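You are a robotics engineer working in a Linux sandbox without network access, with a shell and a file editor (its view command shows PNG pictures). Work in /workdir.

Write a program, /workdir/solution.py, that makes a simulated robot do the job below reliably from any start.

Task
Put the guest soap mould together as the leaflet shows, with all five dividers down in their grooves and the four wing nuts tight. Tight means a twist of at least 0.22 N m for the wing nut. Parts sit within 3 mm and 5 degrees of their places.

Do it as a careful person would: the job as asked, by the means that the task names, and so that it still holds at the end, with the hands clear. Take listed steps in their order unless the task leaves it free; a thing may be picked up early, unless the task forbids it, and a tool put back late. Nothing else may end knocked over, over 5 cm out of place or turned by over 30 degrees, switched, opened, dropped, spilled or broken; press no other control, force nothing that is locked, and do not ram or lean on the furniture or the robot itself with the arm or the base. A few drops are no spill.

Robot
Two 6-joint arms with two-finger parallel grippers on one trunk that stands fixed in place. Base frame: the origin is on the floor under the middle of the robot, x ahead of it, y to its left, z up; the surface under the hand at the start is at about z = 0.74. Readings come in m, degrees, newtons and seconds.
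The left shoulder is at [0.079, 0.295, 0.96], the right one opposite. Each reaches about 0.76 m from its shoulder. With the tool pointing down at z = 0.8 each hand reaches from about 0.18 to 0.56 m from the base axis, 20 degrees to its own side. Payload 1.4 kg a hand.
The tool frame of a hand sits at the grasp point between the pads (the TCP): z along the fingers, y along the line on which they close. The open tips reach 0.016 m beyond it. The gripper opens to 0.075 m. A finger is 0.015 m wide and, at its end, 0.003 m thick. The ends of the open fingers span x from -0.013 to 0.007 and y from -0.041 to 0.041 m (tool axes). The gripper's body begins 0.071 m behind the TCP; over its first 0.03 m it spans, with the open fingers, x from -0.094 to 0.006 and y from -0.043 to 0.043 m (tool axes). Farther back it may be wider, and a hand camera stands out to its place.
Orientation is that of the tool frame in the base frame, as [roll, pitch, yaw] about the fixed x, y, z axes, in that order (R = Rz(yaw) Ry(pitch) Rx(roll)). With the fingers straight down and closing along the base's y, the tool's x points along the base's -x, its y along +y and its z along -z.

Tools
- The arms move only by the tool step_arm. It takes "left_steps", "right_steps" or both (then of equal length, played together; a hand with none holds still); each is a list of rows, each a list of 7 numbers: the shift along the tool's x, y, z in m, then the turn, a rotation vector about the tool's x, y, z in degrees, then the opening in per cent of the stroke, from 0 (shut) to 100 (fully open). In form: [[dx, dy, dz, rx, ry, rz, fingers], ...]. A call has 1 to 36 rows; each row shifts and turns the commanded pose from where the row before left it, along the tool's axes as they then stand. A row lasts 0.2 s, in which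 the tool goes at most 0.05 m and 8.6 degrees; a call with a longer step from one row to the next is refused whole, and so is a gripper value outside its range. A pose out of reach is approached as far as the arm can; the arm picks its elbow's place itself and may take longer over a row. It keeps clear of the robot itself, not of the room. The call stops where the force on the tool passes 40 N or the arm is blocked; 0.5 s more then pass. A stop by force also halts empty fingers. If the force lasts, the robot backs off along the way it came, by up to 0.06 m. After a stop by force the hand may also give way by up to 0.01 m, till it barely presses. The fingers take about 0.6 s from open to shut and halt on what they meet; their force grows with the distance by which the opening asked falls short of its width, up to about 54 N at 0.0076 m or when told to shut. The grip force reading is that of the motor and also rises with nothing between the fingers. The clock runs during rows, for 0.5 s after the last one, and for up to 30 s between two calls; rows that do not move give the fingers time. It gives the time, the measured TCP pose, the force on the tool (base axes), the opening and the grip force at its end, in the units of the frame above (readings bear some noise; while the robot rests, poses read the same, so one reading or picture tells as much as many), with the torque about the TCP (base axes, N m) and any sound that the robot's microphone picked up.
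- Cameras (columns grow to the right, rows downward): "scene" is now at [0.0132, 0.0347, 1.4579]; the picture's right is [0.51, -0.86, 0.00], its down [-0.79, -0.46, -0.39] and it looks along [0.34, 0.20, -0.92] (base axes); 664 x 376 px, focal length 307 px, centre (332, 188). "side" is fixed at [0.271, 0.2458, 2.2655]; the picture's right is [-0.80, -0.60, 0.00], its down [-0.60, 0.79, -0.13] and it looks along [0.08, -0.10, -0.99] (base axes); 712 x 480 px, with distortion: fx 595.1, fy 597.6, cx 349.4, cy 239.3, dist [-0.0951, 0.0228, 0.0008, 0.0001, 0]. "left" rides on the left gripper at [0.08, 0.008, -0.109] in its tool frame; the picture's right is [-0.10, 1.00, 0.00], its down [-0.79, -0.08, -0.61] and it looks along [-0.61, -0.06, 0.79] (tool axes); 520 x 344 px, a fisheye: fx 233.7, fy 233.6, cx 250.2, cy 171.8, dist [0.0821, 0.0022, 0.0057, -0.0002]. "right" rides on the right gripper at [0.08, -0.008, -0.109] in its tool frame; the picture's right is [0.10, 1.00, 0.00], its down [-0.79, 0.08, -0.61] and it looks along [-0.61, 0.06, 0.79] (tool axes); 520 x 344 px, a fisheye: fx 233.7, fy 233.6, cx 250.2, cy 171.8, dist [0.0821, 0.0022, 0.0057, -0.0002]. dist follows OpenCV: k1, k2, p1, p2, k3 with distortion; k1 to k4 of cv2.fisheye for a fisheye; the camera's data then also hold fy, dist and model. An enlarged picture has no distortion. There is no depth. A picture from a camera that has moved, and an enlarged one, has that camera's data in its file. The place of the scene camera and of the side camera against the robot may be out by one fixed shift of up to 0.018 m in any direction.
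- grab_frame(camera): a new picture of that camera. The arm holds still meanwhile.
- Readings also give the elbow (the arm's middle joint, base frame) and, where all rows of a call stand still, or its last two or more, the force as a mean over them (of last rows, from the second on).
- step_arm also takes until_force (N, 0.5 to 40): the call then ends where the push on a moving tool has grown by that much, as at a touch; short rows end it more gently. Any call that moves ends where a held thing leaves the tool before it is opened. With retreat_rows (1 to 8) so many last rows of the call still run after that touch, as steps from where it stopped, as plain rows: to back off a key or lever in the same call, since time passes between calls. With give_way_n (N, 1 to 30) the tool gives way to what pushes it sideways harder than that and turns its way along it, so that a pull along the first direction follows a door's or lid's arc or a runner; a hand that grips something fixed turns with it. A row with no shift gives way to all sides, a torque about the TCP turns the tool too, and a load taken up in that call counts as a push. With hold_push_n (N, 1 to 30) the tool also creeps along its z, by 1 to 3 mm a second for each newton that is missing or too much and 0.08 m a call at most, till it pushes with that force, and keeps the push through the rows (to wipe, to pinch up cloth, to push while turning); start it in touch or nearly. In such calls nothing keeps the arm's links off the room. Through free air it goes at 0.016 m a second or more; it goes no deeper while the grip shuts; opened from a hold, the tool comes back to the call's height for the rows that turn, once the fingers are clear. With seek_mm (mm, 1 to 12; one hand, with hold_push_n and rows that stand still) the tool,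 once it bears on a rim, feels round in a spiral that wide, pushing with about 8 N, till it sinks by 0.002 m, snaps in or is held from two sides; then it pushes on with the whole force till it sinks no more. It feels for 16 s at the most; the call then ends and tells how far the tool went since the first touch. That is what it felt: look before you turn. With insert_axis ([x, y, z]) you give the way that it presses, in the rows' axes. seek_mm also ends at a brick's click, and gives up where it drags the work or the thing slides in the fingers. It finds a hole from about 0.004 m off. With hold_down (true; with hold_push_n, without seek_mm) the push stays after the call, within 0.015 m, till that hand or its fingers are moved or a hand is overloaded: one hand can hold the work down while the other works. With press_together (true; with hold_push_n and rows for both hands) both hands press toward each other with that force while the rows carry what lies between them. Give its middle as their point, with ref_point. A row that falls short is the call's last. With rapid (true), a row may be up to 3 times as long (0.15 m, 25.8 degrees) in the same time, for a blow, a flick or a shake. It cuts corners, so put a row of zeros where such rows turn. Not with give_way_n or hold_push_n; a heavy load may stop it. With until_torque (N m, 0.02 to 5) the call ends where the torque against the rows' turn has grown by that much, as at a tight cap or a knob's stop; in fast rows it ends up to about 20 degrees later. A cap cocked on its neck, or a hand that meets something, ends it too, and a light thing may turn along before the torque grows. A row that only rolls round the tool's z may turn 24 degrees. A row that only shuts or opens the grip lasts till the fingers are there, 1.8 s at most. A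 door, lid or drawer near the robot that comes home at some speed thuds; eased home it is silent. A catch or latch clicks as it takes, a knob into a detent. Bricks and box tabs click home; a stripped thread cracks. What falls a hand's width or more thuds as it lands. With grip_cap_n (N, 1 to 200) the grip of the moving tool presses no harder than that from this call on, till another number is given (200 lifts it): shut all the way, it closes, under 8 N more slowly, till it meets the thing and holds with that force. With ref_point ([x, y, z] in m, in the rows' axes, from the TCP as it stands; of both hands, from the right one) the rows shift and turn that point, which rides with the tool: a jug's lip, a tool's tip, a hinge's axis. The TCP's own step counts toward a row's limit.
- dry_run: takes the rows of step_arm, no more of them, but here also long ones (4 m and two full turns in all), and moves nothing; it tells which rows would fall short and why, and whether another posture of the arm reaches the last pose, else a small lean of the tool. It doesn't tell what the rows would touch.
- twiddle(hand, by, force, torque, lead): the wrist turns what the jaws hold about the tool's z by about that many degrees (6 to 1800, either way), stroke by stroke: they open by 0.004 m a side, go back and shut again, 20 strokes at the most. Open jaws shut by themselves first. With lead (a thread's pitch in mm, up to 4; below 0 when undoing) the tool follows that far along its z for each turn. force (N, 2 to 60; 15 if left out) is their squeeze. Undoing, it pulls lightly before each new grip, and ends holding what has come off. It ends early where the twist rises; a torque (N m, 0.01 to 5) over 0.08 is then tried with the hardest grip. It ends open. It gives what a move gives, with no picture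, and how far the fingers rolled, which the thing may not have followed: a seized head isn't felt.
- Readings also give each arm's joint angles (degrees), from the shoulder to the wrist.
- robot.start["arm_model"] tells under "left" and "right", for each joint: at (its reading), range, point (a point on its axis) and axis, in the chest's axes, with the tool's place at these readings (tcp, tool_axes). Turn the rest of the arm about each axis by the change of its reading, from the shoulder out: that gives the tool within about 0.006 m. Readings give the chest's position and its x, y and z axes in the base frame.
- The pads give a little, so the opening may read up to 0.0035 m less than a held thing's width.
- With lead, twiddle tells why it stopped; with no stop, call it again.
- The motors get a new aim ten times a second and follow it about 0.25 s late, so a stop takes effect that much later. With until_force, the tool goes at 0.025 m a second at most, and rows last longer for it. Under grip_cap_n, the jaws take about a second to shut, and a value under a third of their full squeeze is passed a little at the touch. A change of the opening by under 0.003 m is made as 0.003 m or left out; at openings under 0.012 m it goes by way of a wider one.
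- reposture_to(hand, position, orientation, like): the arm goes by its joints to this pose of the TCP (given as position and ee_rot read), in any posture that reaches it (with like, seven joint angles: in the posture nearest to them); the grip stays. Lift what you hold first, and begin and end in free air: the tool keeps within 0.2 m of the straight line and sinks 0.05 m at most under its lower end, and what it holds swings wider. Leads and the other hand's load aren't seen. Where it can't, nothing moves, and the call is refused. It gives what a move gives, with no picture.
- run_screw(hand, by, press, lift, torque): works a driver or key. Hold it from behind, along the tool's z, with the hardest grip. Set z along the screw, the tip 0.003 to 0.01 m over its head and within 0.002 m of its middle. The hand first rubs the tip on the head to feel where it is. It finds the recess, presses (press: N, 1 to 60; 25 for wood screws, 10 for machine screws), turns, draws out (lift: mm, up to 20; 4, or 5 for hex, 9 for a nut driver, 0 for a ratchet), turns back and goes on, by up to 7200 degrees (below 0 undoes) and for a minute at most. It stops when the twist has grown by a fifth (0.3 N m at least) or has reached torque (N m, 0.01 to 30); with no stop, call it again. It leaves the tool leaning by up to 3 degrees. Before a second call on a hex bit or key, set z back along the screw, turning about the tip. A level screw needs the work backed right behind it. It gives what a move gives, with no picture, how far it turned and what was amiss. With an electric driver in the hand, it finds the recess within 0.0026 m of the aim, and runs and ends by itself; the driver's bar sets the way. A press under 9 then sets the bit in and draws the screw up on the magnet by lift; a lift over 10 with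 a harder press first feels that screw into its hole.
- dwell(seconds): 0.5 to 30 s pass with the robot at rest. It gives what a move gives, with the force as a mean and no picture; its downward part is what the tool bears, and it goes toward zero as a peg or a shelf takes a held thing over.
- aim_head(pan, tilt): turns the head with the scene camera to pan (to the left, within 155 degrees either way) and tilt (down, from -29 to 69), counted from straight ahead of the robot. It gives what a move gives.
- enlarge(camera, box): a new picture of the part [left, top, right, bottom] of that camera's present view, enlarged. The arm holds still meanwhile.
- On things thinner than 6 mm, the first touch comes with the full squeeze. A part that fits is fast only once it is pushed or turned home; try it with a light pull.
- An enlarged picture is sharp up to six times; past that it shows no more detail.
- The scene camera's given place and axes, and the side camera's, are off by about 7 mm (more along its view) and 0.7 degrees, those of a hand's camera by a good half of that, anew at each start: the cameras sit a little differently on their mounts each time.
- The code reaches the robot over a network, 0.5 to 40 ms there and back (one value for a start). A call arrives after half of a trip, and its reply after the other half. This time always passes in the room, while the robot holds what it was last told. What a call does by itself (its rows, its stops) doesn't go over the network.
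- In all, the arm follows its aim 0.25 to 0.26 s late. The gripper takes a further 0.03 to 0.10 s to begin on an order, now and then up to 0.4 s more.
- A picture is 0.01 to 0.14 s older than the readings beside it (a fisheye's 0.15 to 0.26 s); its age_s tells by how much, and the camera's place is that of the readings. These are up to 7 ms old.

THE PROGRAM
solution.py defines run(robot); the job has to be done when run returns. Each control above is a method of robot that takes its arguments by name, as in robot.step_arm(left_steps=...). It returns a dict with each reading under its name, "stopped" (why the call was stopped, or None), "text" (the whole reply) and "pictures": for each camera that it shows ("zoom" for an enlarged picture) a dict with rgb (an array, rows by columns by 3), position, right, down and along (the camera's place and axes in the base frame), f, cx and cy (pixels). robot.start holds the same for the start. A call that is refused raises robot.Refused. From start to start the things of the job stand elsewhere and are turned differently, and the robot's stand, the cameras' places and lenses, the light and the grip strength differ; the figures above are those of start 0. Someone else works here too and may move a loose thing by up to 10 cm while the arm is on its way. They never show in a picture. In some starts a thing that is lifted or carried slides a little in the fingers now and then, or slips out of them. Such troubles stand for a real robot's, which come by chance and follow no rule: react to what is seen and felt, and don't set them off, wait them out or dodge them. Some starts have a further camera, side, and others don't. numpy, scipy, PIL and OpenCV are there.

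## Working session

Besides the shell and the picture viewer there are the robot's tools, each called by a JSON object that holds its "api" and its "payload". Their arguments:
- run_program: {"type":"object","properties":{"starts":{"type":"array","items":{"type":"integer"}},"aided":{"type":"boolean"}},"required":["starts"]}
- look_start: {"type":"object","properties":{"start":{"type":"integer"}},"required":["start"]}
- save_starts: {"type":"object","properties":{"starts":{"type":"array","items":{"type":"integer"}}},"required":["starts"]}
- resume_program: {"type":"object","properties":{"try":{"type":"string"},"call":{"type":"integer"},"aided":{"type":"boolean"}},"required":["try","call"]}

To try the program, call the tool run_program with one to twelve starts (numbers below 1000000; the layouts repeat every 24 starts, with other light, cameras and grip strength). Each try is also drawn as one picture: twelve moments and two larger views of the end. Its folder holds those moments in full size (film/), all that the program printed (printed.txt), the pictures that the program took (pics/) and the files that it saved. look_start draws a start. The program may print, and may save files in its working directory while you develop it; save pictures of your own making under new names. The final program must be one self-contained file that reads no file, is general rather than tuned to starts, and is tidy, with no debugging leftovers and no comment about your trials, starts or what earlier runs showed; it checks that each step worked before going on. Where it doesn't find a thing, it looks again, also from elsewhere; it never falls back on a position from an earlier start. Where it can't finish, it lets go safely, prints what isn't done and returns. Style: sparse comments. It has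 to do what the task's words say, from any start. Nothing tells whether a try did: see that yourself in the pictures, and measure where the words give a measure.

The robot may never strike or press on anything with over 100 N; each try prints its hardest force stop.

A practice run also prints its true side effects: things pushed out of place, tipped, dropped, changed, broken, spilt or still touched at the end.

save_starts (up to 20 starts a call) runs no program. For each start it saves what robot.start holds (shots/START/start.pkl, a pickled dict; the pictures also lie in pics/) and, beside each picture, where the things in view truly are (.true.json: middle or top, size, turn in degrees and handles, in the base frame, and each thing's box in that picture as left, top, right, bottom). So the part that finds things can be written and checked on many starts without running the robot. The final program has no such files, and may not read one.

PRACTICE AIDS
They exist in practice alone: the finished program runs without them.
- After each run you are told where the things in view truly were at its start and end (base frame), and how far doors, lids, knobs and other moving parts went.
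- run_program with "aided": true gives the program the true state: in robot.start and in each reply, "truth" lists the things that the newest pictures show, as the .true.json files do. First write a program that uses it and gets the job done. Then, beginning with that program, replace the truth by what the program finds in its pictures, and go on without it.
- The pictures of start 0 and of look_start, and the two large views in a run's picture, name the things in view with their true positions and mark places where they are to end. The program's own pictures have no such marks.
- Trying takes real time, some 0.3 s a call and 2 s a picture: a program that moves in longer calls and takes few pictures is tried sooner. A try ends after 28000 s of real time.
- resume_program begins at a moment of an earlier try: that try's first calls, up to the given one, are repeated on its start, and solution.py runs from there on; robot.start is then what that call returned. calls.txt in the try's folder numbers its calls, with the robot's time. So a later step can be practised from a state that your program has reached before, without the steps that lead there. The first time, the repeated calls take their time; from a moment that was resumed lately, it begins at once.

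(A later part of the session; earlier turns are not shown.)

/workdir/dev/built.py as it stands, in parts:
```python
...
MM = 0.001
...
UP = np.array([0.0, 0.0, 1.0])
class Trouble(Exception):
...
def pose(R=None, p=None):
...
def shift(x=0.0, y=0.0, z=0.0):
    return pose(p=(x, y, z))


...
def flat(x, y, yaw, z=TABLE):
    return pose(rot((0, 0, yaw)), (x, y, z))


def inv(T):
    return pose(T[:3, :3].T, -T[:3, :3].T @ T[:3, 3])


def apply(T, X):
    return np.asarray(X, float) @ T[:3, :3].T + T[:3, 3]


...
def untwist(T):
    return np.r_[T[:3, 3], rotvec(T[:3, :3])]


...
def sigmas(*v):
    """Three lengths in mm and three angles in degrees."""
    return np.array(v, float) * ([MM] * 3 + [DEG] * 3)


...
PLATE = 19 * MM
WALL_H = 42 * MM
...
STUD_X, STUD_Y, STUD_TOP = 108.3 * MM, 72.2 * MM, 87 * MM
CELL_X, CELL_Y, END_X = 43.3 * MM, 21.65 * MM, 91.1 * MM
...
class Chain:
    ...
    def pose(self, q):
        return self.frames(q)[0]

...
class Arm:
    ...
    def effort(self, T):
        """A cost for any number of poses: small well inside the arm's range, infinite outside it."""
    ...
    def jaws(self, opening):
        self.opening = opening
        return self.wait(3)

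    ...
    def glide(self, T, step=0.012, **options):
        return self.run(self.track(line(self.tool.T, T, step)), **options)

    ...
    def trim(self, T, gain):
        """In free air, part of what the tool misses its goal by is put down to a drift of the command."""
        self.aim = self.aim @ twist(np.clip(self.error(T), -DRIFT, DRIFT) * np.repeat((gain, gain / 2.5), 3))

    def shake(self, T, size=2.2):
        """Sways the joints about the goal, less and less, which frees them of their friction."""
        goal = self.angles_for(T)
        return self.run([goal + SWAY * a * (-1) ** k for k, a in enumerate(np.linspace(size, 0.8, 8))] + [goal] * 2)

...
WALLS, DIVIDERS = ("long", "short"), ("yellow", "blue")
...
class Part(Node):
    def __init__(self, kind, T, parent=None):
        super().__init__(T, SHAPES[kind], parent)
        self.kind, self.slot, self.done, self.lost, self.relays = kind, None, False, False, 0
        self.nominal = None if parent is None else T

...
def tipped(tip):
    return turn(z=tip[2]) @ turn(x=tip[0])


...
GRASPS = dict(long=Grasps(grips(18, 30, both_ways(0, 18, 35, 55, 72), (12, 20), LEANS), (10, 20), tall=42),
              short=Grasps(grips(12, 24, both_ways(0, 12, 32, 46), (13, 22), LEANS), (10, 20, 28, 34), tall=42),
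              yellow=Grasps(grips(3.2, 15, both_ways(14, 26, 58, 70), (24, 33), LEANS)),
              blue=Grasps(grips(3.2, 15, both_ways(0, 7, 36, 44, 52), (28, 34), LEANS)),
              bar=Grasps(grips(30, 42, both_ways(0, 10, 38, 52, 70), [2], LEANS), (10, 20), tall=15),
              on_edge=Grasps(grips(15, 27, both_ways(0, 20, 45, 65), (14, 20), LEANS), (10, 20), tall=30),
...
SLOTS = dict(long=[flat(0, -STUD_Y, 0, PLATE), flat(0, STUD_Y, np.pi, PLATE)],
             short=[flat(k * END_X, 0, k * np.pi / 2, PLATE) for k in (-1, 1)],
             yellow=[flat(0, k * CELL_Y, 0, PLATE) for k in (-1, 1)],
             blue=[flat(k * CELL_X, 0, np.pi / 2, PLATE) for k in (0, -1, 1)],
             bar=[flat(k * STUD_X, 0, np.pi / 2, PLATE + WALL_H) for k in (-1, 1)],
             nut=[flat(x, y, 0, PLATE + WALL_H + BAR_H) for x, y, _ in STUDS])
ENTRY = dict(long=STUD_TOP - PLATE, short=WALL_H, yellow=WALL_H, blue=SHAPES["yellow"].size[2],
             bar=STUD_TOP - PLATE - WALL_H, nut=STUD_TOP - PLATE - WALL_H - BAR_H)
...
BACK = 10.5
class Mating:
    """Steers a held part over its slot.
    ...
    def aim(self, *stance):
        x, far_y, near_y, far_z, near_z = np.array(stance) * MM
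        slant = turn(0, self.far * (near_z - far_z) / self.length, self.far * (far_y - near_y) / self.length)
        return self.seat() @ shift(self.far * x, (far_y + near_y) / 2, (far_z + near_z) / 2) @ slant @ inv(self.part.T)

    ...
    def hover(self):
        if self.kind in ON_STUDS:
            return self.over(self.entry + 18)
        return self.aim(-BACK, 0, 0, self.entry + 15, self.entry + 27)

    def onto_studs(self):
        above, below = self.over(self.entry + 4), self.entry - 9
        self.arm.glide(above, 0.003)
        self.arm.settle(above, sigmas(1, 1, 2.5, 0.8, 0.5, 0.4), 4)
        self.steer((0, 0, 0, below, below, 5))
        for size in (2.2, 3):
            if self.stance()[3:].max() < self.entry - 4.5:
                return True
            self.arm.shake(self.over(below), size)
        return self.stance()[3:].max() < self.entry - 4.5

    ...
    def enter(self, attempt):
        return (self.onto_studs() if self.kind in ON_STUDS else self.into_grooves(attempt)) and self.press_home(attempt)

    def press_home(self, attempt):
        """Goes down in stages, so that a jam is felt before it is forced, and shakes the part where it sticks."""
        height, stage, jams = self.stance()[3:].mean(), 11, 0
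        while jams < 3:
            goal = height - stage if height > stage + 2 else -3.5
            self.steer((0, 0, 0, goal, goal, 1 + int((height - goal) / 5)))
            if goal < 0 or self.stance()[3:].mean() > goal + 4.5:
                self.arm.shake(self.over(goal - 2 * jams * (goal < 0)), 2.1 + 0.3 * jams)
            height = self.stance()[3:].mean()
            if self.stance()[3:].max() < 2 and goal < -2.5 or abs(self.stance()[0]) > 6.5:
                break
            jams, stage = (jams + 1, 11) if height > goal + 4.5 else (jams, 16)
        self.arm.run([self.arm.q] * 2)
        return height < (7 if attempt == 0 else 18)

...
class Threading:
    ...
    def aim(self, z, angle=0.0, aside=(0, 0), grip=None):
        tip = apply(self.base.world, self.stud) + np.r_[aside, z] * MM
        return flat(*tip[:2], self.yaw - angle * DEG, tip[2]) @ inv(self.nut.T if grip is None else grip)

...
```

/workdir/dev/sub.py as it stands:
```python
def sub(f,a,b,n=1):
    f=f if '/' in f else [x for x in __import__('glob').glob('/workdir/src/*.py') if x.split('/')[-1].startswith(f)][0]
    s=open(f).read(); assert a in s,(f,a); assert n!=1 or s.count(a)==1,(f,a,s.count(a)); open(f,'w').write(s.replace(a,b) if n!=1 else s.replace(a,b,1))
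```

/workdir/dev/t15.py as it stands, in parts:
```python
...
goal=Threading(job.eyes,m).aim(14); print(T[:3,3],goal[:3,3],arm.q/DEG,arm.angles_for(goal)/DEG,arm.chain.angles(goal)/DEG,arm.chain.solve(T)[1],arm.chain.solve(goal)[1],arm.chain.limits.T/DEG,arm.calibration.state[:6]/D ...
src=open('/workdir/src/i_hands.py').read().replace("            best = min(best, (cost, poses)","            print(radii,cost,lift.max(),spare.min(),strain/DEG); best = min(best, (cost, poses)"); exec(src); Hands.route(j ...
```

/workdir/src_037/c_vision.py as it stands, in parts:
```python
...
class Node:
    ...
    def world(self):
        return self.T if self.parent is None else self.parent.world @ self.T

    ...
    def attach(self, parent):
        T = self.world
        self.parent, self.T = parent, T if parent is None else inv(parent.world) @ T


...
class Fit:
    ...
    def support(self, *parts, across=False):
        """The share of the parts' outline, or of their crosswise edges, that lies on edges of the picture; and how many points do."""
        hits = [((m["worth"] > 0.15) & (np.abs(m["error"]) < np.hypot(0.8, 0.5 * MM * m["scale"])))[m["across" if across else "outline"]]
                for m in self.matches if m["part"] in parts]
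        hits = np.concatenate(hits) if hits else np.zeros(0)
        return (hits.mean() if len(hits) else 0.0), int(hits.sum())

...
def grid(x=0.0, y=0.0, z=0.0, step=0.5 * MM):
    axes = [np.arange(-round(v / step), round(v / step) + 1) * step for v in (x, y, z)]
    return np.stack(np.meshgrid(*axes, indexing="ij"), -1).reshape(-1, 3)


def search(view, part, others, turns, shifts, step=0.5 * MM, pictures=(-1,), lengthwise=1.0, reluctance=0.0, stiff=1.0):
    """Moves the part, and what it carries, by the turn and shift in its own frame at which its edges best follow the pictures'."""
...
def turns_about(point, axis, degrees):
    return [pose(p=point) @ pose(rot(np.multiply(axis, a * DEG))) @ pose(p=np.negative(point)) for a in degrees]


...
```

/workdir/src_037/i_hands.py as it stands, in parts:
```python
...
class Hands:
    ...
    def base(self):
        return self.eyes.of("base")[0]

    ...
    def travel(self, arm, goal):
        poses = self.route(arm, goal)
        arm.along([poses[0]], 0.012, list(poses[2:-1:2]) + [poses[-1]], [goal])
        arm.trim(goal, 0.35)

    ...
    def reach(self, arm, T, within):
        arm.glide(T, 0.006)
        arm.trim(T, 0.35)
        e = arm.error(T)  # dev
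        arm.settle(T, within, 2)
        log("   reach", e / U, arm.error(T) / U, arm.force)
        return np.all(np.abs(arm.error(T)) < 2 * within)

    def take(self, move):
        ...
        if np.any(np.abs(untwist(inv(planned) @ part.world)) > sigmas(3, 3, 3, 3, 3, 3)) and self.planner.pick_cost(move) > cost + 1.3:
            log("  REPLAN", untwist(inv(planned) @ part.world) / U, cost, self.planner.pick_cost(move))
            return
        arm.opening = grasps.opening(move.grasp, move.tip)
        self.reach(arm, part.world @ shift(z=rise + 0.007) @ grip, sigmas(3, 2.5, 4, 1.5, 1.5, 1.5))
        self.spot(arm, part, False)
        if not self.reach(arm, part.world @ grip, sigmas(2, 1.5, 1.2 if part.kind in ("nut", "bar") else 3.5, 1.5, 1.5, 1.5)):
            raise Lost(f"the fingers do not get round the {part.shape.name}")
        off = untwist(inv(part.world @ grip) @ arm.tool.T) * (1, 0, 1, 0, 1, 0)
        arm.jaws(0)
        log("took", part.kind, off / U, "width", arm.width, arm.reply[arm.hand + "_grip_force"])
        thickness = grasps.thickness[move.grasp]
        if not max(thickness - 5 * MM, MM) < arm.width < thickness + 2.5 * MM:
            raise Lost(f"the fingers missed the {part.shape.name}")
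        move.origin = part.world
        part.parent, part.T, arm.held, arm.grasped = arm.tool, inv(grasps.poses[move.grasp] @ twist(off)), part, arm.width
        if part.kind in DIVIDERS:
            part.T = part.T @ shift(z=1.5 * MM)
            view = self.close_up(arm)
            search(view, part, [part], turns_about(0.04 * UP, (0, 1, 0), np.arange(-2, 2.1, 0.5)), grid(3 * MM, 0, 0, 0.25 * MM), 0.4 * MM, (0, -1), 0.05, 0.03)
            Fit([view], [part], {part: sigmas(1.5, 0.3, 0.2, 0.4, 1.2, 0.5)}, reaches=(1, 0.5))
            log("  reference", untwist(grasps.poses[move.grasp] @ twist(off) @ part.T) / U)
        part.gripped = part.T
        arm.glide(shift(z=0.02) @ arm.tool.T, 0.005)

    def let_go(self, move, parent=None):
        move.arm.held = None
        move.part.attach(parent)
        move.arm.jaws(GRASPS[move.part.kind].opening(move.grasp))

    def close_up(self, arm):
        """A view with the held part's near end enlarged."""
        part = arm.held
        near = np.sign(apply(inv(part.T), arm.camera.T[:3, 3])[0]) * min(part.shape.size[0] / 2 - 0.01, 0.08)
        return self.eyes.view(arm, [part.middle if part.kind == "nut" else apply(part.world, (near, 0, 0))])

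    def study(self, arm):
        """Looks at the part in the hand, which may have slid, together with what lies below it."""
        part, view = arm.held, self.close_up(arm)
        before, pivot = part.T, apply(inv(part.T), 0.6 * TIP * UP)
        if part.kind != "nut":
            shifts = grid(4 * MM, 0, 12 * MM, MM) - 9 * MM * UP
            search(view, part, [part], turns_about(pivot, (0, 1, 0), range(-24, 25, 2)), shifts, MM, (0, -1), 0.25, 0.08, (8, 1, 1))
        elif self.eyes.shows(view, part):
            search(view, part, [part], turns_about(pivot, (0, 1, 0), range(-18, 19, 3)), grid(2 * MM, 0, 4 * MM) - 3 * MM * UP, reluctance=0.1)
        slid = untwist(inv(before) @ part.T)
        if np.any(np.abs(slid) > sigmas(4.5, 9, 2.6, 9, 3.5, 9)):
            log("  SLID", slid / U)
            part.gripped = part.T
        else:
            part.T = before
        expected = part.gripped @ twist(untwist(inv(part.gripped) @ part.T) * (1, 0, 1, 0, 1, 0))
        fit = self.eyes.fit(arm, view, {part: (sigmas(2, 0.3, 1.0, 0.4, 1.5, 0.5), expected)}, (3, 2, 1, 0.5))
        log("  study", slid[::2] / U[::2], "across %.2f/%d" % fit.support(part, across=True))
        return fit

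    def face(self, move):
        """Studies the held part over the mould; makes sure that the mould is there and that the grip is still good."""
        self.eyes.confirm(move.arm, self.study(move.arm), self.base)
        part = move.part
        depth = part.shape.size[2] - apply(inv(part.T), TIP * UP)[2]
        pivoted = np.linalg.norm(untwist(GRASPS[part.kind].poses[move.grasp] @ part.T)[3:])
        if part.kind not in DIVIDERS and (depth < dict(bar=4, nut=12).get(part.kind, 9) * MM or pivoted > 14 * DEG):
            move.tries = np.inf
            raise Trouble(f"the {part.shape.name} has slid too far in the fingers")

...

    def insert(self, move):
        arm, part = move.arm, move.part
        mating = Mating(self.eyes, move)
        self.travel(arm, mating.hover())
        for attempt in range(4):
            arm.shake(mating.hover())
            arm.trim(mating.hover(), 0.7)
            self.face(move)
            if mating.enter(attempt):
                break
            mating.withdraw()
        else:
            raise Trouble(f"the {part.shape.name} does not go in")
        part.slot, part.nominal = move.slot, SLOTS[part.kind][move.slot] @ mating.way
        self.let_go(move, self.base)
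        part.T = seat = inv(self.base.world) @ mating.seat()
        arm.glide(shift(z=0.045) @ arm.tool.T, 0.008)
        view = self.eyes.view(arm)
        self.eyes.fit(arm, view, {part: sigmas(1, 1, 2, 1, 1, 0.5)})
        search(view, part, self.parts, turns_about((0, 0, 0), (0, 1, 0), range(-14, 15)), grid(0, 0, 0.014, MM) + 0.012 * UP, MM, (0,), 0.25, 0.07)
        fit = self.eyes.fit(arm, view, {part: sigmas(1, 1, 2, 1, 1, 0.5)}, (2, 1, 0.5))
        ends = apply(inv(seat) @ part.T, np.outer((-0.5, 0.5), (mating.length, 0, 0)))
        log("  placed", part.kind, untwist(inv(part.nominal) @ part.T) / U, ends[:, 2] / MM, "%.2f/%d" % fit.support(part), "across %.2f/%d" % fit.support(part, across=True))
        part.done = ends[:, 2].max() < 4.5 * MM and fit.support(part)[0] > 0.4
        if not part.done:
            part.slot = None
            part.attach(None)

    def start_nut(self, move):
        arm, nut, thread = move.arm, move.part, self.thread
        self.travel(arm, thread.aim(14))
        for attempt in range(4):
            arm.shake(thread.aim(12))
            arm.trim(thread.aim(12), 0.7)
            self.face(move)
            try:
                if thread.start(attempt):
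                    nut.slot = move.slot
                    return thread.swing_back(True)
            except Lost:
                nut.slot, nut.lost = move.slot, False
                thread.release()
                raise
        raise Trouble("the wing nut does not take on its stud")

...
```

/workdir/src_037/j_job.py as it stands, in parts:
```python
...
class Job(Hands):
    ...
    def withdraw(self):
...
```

View /workdir/pics/m.jpg

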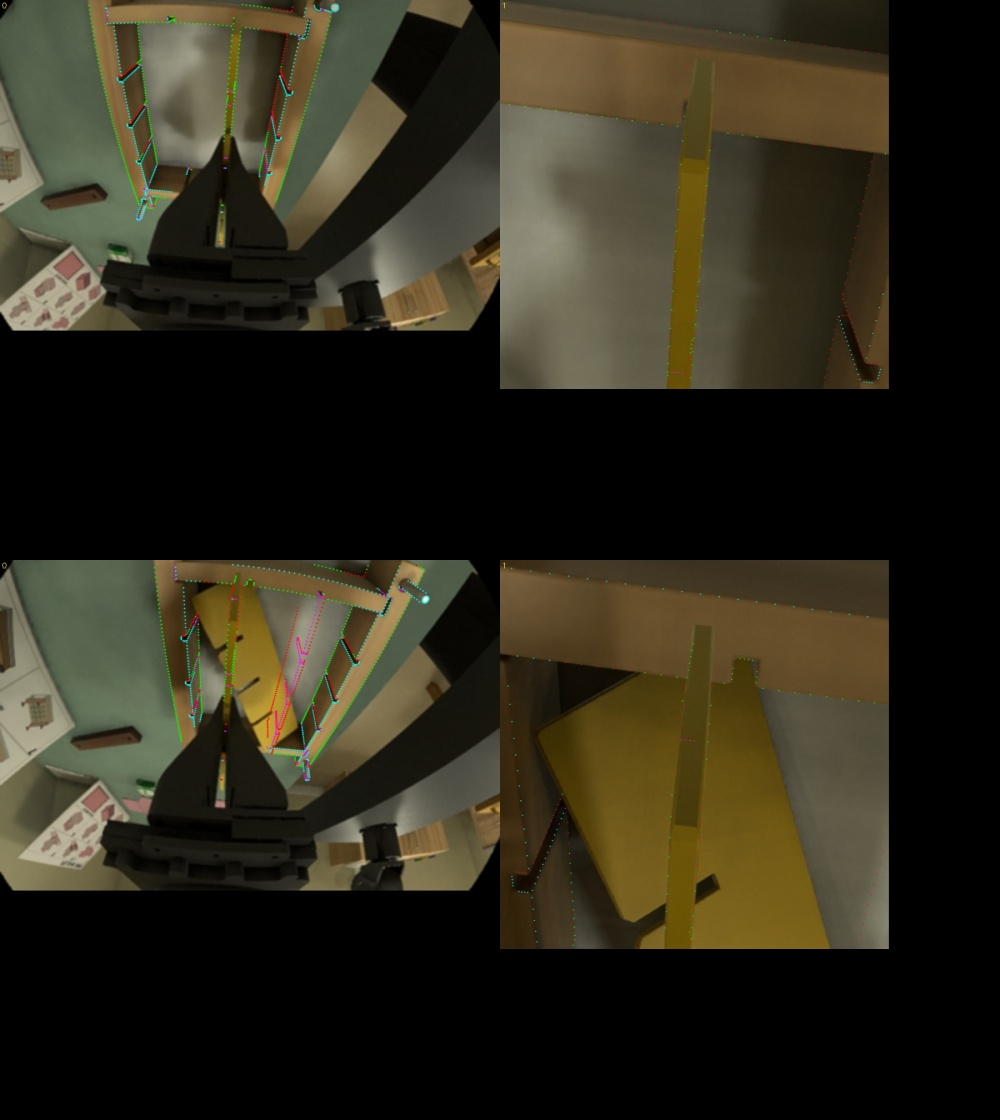

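```bash
cd /workdir && awk '/^def search/,/^def swing_onto|^def groove_side|^def locate/' src/c_vision.py | head -70; grep -n "def support" -A14 src/c_vision.py; grep -n "^STUD_X\|^PLATE\|^WALL_H\|^CELL_X\|^END_X\|^RACK\|STUD_TOP =" src/b_shapes.py; grep -n "^def divider" -A16 src/b_shapes.py; grep -h "TRUE-model \(yellow\|blue\)" runs/03[1-8]_*/log.txt | sed -E 's/.*TRUE-model//; s/[][]/ /g' | awk '{if ($13<-3.5||$14<-6||$15<-6) print}' | head
```

```text
def search(view, part, others, turns, shifts, step=0.5 * MM, pictures=(-1,), lengthwise=1.0, reluctance=0.0, stiff=1.0):
    """Moves the part, and what it carries, by the turn and shift in its own frame at which its edges best follow the pictures'."""
    pictures, start = [view.pictures[i] for i in pictures], part.T
    frame = inv(view.camera.world) @ part.world
    fields = [cv2.GaussianBlur(p.grain, (0, 0), max(0.5, 0.4 * step * p.focal[0] / np.linalg.norm(frame[:3, 3]))) for p in pictures]
    group = [(part, np.eye(4))] + [(p, p.T) for p in others if p.parent is part]
    best, least = (-1.0, start), [10] * len(pictures)
    for k, R in enumerate([np.eye(4)] + turns):
        part.T = start @ R
        edges = [(frame @ R @ T, visible_edges(p, view, others)) for p, T in group]
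        X = np.vstack([apply(T, e["X"]) for T, e in edges])
        along = np.vstack([e["along"] @ T[:3, :3].T for T, e in edges])
        weights = np.concatenate([np.where(np.abs(e["along"][:, 0]) > 0.99, lengthwise, 1.0) for _, e in edges])
        X, along, weights = (v[::1 + len(weights) // 400] for v in (X, along, weights))
        totals = np.maximum([p.inside(p.project(X)) @ weights for p in pictures], least)
        if k == 0:
            least = np.maximum(0.8 * totals, 10)
        elif len(X) > 10:
            score = -reluctance * np.sqrt(np.linalg.norm(shifts * stiff, axis=1) / 0.01 + np.linalg.norm(rotvec(R[:3, :3])) / (6 * DEG))
            for picture, field, total in zip(pictures, fields, totals):
                t = unit(picture.project(X + 1e-4 * along) - picture.project(X))
                uv = picture.project(X + (shifts @ frame[:3, :3].T)[:, None]).astype(np.float32)
                found = cv2.remap(field, uv[..., 0], uv[..., 1], cv2.INTER_LINEAR)
                score += (found[..., 0] * (t[:, 1] ** 2 - t[:, 0] ** 2) - found[..., 1] * 2 * t[:, 0] * t[:, 1]) @ weights / total / len(pictures)
            best = max(best, (score.max(), start @ pose(p=shifts[score.argmax()]) @ R), key=lambda b: b[0])
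    part.T = best[1]
    return best[0]


def carve(colour, views, parts, spot, step=4 * MM):
    """The largest body near a spot that has this colour in at least two views, and another colour in none."""
    X = np.moveaxis(np.mgrid[-38:39, -38:39, :32], 0, -1) * step + (*spot[:2], TABLE + step / 2)
    votes = np.zeros(X.shape[:3])
    for view in views:
        picture, eye, left = view.pictures[0], view.camera.world[:3, 3], votes >= 0
        uv = picture.project(apply(inv(view.camera.world), X[left]))
        u, v = np.clip(uv + 0.5, 0, picture.size - 1).astype(int).T
        seen = picture.inside(uv, 2) & ~np.any([hidden(p, eye, X[left], -MM) for p in parts + view.hiding], 0)
        known = np.any([hidden(p, eye, eye + 3 * (X[left] - eye), -MM) for p in parts if p.shape.colour == colour], 0)
        votes[left] += seen * np.where(picture.classify(picture.rgb[v, u], strict=True)[:, colour] > 0.25, ~known, -np.inf).clip(-9)
    bodies, count = label(votes >= 2)
    return X[bodies == 1 + np.bincount(bodies.ravel())[1:].argmax()] if count else np.zeros((0, 3))


def locate(shape, views, parts, spot):
273:    def support(self, *parts, across=False):
274-        """The share of the parts' outline, or of their crosswise edges, that lies on edges of the picture; and how many points do."""
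275-        hits = [((m["worth"] > 0.15) & (np.abs(m["error"]) < np.hypot(0.8, 0.5 * MM * m["scale"])))[m["across" if across else "outline"]]
276-                for m in self.matches if m["part"] in parts]
277-        hits = np.concatenate(hits) if hits else np.zeros(0)
278-        return (hits.mean() if len(hits) else 0.0), int(hits.sum())
279-
280-    def doubt(self, node):
281-        k = 6 * self.nodes.index(node)
282-        return self.cov[k:k + 6, k:k + 6]
283-
284-
285-def swing_onto(view, parts, node, span=7 * DEG):
286-    """Turns `node` about the camera so that the parts' outlines meet their colours in the first picture."""
287-    picture, Tc = view.pictures[0], view.camera.world
8:PLATE = 19 * MM
9:WALL_H = 42 * MM
12:STUD_X, STUD_Y, STUD_TOP = 108.3 * MM, 72.2 * MM, 87 * MM
13:CELL_X, CELL_Y, END_X = 43.3 * MM, 21.65 * MM, 91.1 * MM
15:RACK_PITCH, RACK_FLOOR = 35 * MM, 6 * MM
131:def divider(name, colour, length, cuts, from_top):
132-    s = Shape(name, colour, (length, 3.2, 50.4))
133-    (l, t, _), h = s.size / 2, s.size[2]
134-    w, c, z = 2.2 * MM, 1.8 * MM, 24.5 * MM
135-    outline = [(-l, 0), (l, 0), (l, h)]
136-    for x in sorted(cuts, reverse=True):
137-        outline += [(x + w + c, h), (x + w, h - c), (x + w, z), (x - w, z), (x - w, h - c), (x - w - c, h)]
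138-    outline.append((-l, h))
139-    if not from_top:
140-        outline = [(x, h - z) for x, z in outline[::-1]]
141-    s.prism(outline, -t, t, 0.3 * MM, UPRIGHT)
142-    s.solids.append(s.block())
143-    return s
144-
145-
146-def plank(name, size):
147-    s = Shape(name, BROWN, size)
 yellow before  -2.1  0.1 -1.5 -7.3  3.6  7.   3.8  after  -0.8  0.  -1.5 -6.1  2.4  7.   4.6 
 yellow before  -0.5 -1.2 -4.  -7.1 -0.9  7.   4.4  after   0.4 -0.9 -3.7 -6.1 -1.5  7.   5.  
```

```bash
cd /workdir && cat > /tmp/e.py <<'E'
exec(open('/workdir/dev/sub.py').read())
sub('f_w','''        self.kind, self.slot, self.done, self.lost, self.relays = kind, None, False, False, 0
''','''        self.kind, self.slot, self.relays = kind, None, 0
        self.done = self.lost = self.askew = False
''')
sub('i_h','''        off = untwist(inv(part.world @ grip) @ arm.tool.T) * (1, 0, 1, 0, 1, 0)
        arm.jaws(0)
''','''        if part.parent:
            part.T = part.T @ shift(z=1.5 * MM)
        move.origin = part.world
        self.seize(move, 3 * MM)

    def seize(self, move, play_along):
        """Shuts the fingers on the part that stands between them, notes how it lies in the hand, and lifts it."""
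        part, arm, grasps = move.part, move.arm, GRASPS[move.part.kind]
        off = untwist(inv(part.world @ tipped(move.tip) @ grasps.poses[move.grasp]) @ arm.tool.T) * (1, 0, 1, 0, 1, 0)
        arm.jaws(0)
''')
sub('i_h','''        move.origin = part.world
        part.parent, part.T''','''        part.parent, part.T''')
sub('i_h','''            part.T = part.T @ shift(z=1.5 * MM)
            view = self.close_up(arm)
            search(view, part, [part], turns_about(0.04 * UP, (0, 1, 0), np.arange(-2, 2.1, 0.5)), grid(3 * MM, 0, 0, 0.25 * MM), 0.4 * MM, (0, -1), 0.05, 0.03)
''','''            view, turns = self.close_up(arm), turns_about(0.04 * UP, (0, 1, 0), np.arange(-2, 2.1, 0.5))
            search(view, part, [part], turns, grid(play_along, 0, 0, 0.25 * MM), 0.4 * MM, (0, -1), 0.05, 0.03)
''')
sub('i_h','''    def close_up(self, arm):''','''    def regrip(self, move, ledge):
        """Stands a divider on a ledge and takes it afresh, which undoes any sliding in the fingers."""
        arm, part, grip = move.arm, move.part, GRASPS[move.part.kind].poses[move.grasp]
        part.T = inv(grip) @ shift(x=(grip @ part.T)[0, 3])
        self.travel(arm, shift(z=0.035) @ ledge @ inv(part.T))
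        self.reach(arm, shift(z=0.028) @ ledge @ inv(part.T), sigmas(2, 1.5, 3, 1.5, 1.5, 1))
        arm.glide(shift(z=-MM) @ ledge @ inv(part.T), 0.003)
        log("  on ledge", untwist(inv(ledge) @ part.world) / U, arm.force)
        self.let_go(move)
        part.T, part.askew = ledge @ shift(x=(inv(ledge) @ part.T)[0, 3]), False
        self.seize(move, 7 * MM)

    def close_up(self, arm):''')
sub('i_h','''        """Looks at the part in the hand, which may have slid, together with what lies below it."""''',
'''        """Looks at the part in the hand and at what lies below it. A divider, seen edge-on, shows only that it slid, not how."""''')
sub('i_h','''        if np.any(np.abs(slid) > sigmas(4.5, 9, 2.6, 9, 3.5, 9)):
            log("  SLID", slid / U)
            part.gripped = part.T
        else:
            part.T = before
''','''        if np.all(np.abs(slid) < sigmas(4.5, 9, 2.6, 9, 3.5, 9)):
            part.T = before
        elif part.kind in DIVIDERS:
            log("  SLID", slid / U)
            part.T, part.askew = before, True
        else:
            log("  SLID", slid / U)
            part.gripped = part.T
''')
sub('i_h','''    def face(self, move):
        """Studies the held part over the mould; makes sure that the mould is there and that the grip is still good."""
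''','''    def face(self, move, hover):
        """Studies the held part over the mould; makes sure that the mould is there and that the grip is still good."""
        move.arm.shake(hover)
        move.arm.trim(hover, 0.7)
''')
sub('i_h','''            arm.shake(thread.aim(12))
            arm.trim(thread.aim(12), 0.7)
            self.face(move)
''','''            self.face(move, thread.aim(12))
''')
s=open('/workdir/src/i_hands.py').read()
a=s.index('    def insert(self, move):'); b=s.index('    def start_nut(')
s=s[:a]+'''    def seated(self, arm, part):
        """Looks at a part in its slot from aside, where its height shows, and tells whether it is down."""
        seat, above = part.T, shift(z=0.045) @ arm.tool.T
        arm.glide(above, 0.008)
        offsets = np.array([0, -0.03, 0.03, -0.055, 0.055])
        stands = np.array([pose(p=y * part.world[:3, 1]) @ above for y in offsets])
        self.travel(arm, stands[np.argmin(np.minimum(arm.effort(stands), 9) - 70 * np.abs(offsets))])
        view = self.eyes.view(arm)
        self.eyes.fit(arm, view, {part: sigmas(1, 1, 2, 1, 1, 0.5)})
        T = part.T  # dev
        s0 = search(view, part, self.parts, [np.eye(4)], grid(0, 0, MM, MM), MM, (0,))  # dev
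        part.T = T  # dev
        s1 = search(view, part, self.parts, turns_about((0, 0, 0), (0, 1, 0), range(-18, 19)), grid(0, 0, 0.018, MM) + 0.026 * UP, MM, (0,))  # dev
        part.T = T  # dev
        log("  aside %.0f" % (np.linalg.norm((arm.tool.T - above)[:2, 3]) / MM), "scores %.2f %.2f" % (s0, s1))
        search(view, part, self.parts, turns_about((0, 0, 0), (0, 1, 0), range(-18, 19)), grid(0, 0, 0.023, MM) + 0.021 * UP, MM, (0,), reluctance=0.05)
        fit = self.eyes.fit(arm, view, {part: sigmas(1, 1, 2, 1, 1, 0.5)}, (2, 1, 0.5))
        ends = apply(inv(seat) @ part.T, np.outer((-0.5, 0.5), (part.shape.size[0], 0, 0)))
        log("  placed", part.kind, untwist(inv(part.nominal) @ part.T) / U, ends[:, 2] / MM, "%.2f/%d" % fit.support(part), "across %.2f/%d" % fit.support(part, across=True))
        return ends[:, 2].max() < 4.5 * MM and fit.support(part)[0] > 0.4

    def insert(self, move):
        arm, part = move.arm, move.part
        mating = Mating(self.eyes, move)
        self.travel(arm, mating.hover())
        for attempt in range(4):
            self.face(move, mating.hover())
            if part.askew and part.kind in DIVIDERS:
                self.regrip(move, mating.ledge())
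                self.travel(arm, mating.hover())
                self.face(move, mating.hover())
            if mating.enter(attempt):
                break
            mating.withdraw()
            part.askew = True
        else:
            raise Trouble(f"the {part.shape.name} does not go in")
        part.slot, part.nominal = move.slot, SLOTS[part.kind][move.slot] @ mating.way
        self.let_go(move, self.base)
        part.T = inv(self.base.world) @ mating.seat()
        part.done = self.seated(arm, part)
        if not part.done:
            part.slot, part.askew = None, True
            part.attach(None)

'''+s[b:]
open('/workdir/src/i_hands.py','w').write(s)
sub('i_m','''    def onto_studs(self):''','''    def ledge(self):
        """A place near its slot where a divider stands level: on a long wall, or across the long dividers."""
        if self.kind == "yellow":
            places = [self.base.world @ flat(0, k * STUD_Y, 0, PLATE + WALL_H) @ self.way for k in (-1, 1)]
        else:
            places = [self.seat() @ shift(-self.far * BACK * MM, k * CELL_X / 2, ENTRY["blue"]) for k in (-1, 1)]
        return min(places, key=lambda T: min(self.arm.effort(T @ inv(self.part.T)), 9) + 30 * np.linalg.norm((T - self.seat())[:3, 3]))

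    def onto_studs(self):''')
sub('i_m','return height < (7 if attempt == 0 else 18)','return height < (7 if attempt == 0 or self.kind in DIVIDERS else 18)')
E
python3 /tmp/e.py && python3 dev/build.py; grep -n "^def grid" -A5 src/c_vision.py; grep -n "def attach" -A5 src/*.py; grep -n "started = " -A4 src/j_job.py
```

```text
never used: ['WHITE']
undefined: set() lines 2551 longest 155
309:def grid(x=0.0, y=0.0, z=0.0, step=0.5 * MM):
310-    axes = [np.arange(-round(v / step), round(v / step) + 1) * step for v in (x, y, z)]
311-    return np.stack(np.meshgrid(*axes, indexing="ij"), -1).reshape(-1, 3)
312-
313-
314-def search(view, part, others, turns, shifts, step=0.5 * MM, pictures=(-1,), lengthwise=1.0, reluctance=0.0, stiff=1.0):
src/c_vision.py:110:    def attach(self, parent):
src/c_vision.py-111-        T = self.world
src/c_vision.py-112-        self.parent, self.T = parent, T if parent is None else inv(parent.world) @ T
src/c_vision.py-113-
src/c_vision.py-114-
src/c_vision.py-115-def frozen(node):
115:        started = [p for p in self.eyes.of(kind) if p.slot is not None and not p.done]
116-        if started and not self.loose(kind):
117-            self.move = self.planner.retightening(started[0])
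118-            self.screw(self.move)
119-        elif self.loose(kind):
```

```bash
cd /workdir && cat solution.py && cat dev/stub.py && cat dev/aid.py && wc -l src/*
```

```text
exec(open('/workdir/dev/aid.py').read())
_step=Job.step
def step(self):
    kind=next(iter(self.undone()))
    if kind=='bar' or (START==96 and kind=='blue' and self.move and self.move.arm.held): raise SystemExit
    _step(self)
Job.step=step
def run(robot):
    job=Job(Counted(robot)); job.PATIENCE=6
    try: job.work(); job.finish()
    except SystemExit: pass
    except Exception: log(traceback.format_exc())
    log('END',job.undone())
exec(open('/workdir/dev/aid.py').read())
def run(robot):
    job=Job(Counted(robot)); job.PATIENCE=6
    try: job.work(); job.finish()
    except Exception: log(traceback.format_exc())
    log('END',job.undone())
exec(open('/workdir/dev/lib.py').read())
import traceback
LOG=open('log.txt','w'); NPIC=[0]; T0=time.time(); CALLS=[0]
def log(*a): print('%4d %4d'%(time.time()-T0,CALLS[0]),*a,file=LOG,flush=True)
START=int(os.getcwd().split('start')[-1].split('_')[0]) if 'start' in os.getcwd() else 0
def snap(fit,view,tag):
    NPIC[0]+=1; mosaic([draw(fit,p) for p in view.pictures],f'fit{NPIC[0]:03d}.jpg',cols=len(view.pictures),size=(900,700) if len(view.pictures)>1 else (1040,690))
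_fit=Eyes.fit
def fit_logged(self,arm,view,*a,tag='',**k):
    T=arm.tool.T.copy(); old={p:p.T.copy() for p in self.parts}; f=_fit(self,arm,view,*a,**k); snap(f,view,tag)
    log(f'  . fit{NPIC[0]}',arm.hand[0],(untwist(inv(T)@arm.tool.T)/U).round(1),' '.join('%s:%.2f/%d'%(p.kind[:2],*f.support(p)) for p in f.nodes[1:] if sum(m['rim'].sum() for m in f.matches if m['part'] is p)>15))
    if arm.held and arm.held in f.nodes: log('  .    held change',untwist(inv(old[arm.held])@arm.held.T)/U,'sd',np.sqrt(np.diag(f.doubt(arm.held)))/U,'%.2f/%d'%f.support(arm.held))
    return f
Eyes.fit=fit_logged
KNOWN={'stopped','text','clock','position','ee_rot','force','torque','gripper_width','grip_force','joint angles','elbow','chest position','chest axes','head pan, tilt','pictures','truth','mean force'}
TRUTH=[]; BASE=[]; SHOTS=[]
def true_error(job,p):
    c=[t for t in TRUTH if KEY.get(t['name'])==KEY_OF.get(p.kind,p.kind)]
    if not c or not BASE: return None
    b=BASE[0]; Tb=flat(*b['centre'][:2],yaw_of(job.base.world)+wrap(b['yaw']*DEG-yaw_of(job.base.world),np.pi),b['foot_top_z'][0]); M=job.base.world@inv(Tb)
    t=min(c,key=lambda t:np.linalg.norm(apply(M,t['centre'])-p.middle)); X=apply(p.world,p.shape.hull.corners)[:,2]-job.base.world[2,3]+b['foot_top_z'][0]
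    return np.r_[apply(inv(p.world),apply(M,t['centre']))-UP*p.shape.size[2]/2,np.array(t['foot_top_z'])-(X.min(),X.max()),t.get('tilt',0)*MM,np.arccos(min(p.world[2,2],1))/DEG*MM]/MM
_study=Hands.study
def study(self,arm):
    p=arm.held; st=dict(kind=p.kind,T=p.T.copy(),gripped=p.gripped.copy(),cam=arm.camera.T.copy(),width=arm.width)
    f=_study(self,arm); after=p.T; e=true_error(self,p); p.T=st['T']; e0=true_error(self,p); p.T=after
    if e is not None:
        log('  TRUE-model',p.kind,'before',e0.round(1),'after',e.round(1)); st.update(e0=e0,e=e,after=after,shots=SHOTS[-2:],hue=self.eyes.hues[arm.hand],tool=arm.tool.T)
        pickle.dump(st,open(f'study{NPIC[0]:03d}.pkl','wb'))
    return f
Hands.study=study
_insert=Hands.insert
def insert(self,move):
    _insert(self,move); e=true_error(self,move.part)
    if e is not None: log('  TRUE-placed',e.round(1))
Hands.insert=insert
def say(m):
    g=GRASPS[m.part.kind]; return '%s%s %s c%.1f dx%d l%d%s'%(m.part.kind,'>%d'%m.slot if m.slot is not None else ' RELAY',m.arm.hand[0],m.cost,g.along[m.grasp],g.lean[m.grasp],' tip%d/%d'%tuple(np.round(m.tip[::2]/DEG)) if m.tip is not None and m.tip.any() else '') if m.arm else 'impossible '+m.part.kind
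class Counted:
    def __init__(s,r): s.r=r; s.start=r.start; s.Refused=r.Refused
    def __getattr__(s,n):
        f=getattr(s.r,n)
        def g(**k):
            CALLS[0]+=1; r=f(**k)
            if r.get('truth'): TRUTH[:]=r['truth'] if isinstance(r['truth'],list) else r['truth']['things']; BASE[:]=[t for t in TRUTH if t['name']=='mould base'] or BASE
            for k in r.get('pictures',{}): SHOTS.append(r['pictures'][k]); del SHOTS[:-4]
            if r.get('stopped') and 'torque grew' not in r['stopped']: log('  !',n,r['stopped'][:150])
            if 'sound' in r.get('text','').lower() or 'heard' in r.get('text','').lower(): log('  ! sound',[l for l in r['text'].split('\n') if 'sound' in l.lower() or 'heard' in l.lower()])
            return r
        return g
def checkpoint(job):
    st=dict(parts=[(p.kind,p.T,p.slot,p.nominal,job.parts.index(p.parent) if p.parent in job.parts else None) for p in job.parts],
        arms=[{k:v for k,v in a.__dict__.items() if k in('chain','calibration','aim','q','slack','opening','width')}|dict(cam=a.camera.T,tool=a.tool.T) for a in job.arms],
        done=[p.done for p in job.parts],place=job.place,pulls=job.pulls_left,mount=job.survey.mount,head=job.survey.head,hues=job.eyes.hues,cam=job.survey.camera.T,clutter=job.survey.clutter,table=job.survey.table,working=job.working and job.working.hand,calibrated=[a.hand for a in job.calibrated])
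    for a in st['arms']: a['chain']=a['chain'].__dict__; a['calibration']=(a['calibration'].state,a['calibration'].cov)
    import gzip; pickle.dump(st,gzip.open(f'cp{CALLS[0]}.pkl','wb',1)); log('checkpoint')
def restore(robot,path):
    import gzip; st=pickle.load(gzip.open(path,'rb')); reply=robot.start; robot.start=pickle.load(open(f'/workdir/shots/{START%24}/start.pkl','rb'))
    CALLS[0]=int(path.split('cp')[-1][:-4]); job=Job(robot)
    for k,T,slot,nom,_ in st['parts']: p=Part(k,T); p.slot=slot; p.nominal=nom; job.parts.append(p)
    for p,r in zip(job.parts,st['parts']): p.parent=None if r[4] is None else job.parts[r[4]]
    for a,d in zip(job.arms,st['arms']):
        a.chain.__dict__.update(d.pop('chain')); a.calibration.state,a.calibration.cov=d.pop('calibration'); a.camera.T=d.pop('cam'); a.tool.T=d.pop('tool'); a.__dict__.update(d)
    for p,d in zip(job.parts,st.get('done',[p.slot is not None for p in job.parts])): p.done=d
    job.place,job.pulls_left,job.survey.mount,job.survey.head=st.get('place',job.base.T),st.get('pulls',0),st.get('mount',np.eye(4)),st.get('head')
    job.eyes.hues=st['hues']; job.survey.camera=Node(st['cam']); job.survey.clutter=st['clutter']; job.survey.table=st['table']
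    job.working=([a for a in job.arms if a.hand==st['working']]+[None])[0]; job.calibrated=[a for a in job.arms if a.hand in st['calibrated']]
    return job
def nut_shortcut(full=1):
    _stroke,_screw=Threading.stroke,Hands.screw; n=[0]
    def stroke(self):
        self.count=getattr(self,'count',0)+1
        return _stroke(self) or (n[0]>=full and self.count>=1)
    def screw(self,move):
        _screw(self,move)
        if n[0]>=full: move.part.done=True
        n[0]+=move.part.done
    Threading.stroke,Hands.screw=stroke,screw
def dump(job,views,spot):
    import gzip
    pickle.dump(dict(spot=spot,views=[(v.camera.T,{k:(x.astype(np.float16) if k=='rgb' else x) for k,x in v.pictures[0].__dict__.items() if k!='grain'},[b.T for b in v.hiding]) for v in views],parts=[(p.kind,p.world) for p in job.parts],truth=list(TRUTH),base=list(BASE)),gzip.open(f'hunt{CALLS[0]}.pkl','wb',1))
KEY_OF=dict(on_edge='bar')
   103 src/a_base.py
   211 src/b_shapes.py
   398 src/c_vision.py
    57 src/d_chain.py
   227 src/e_arm.py
   118 src/f_world.py
   282 src/g_survey.py
   409 src/h_plan.py
   385 src/i_hands.py
   134 src/i_mate.py
   121 src/i_nut.py
   161 src/j_job.py
  2606 total
```

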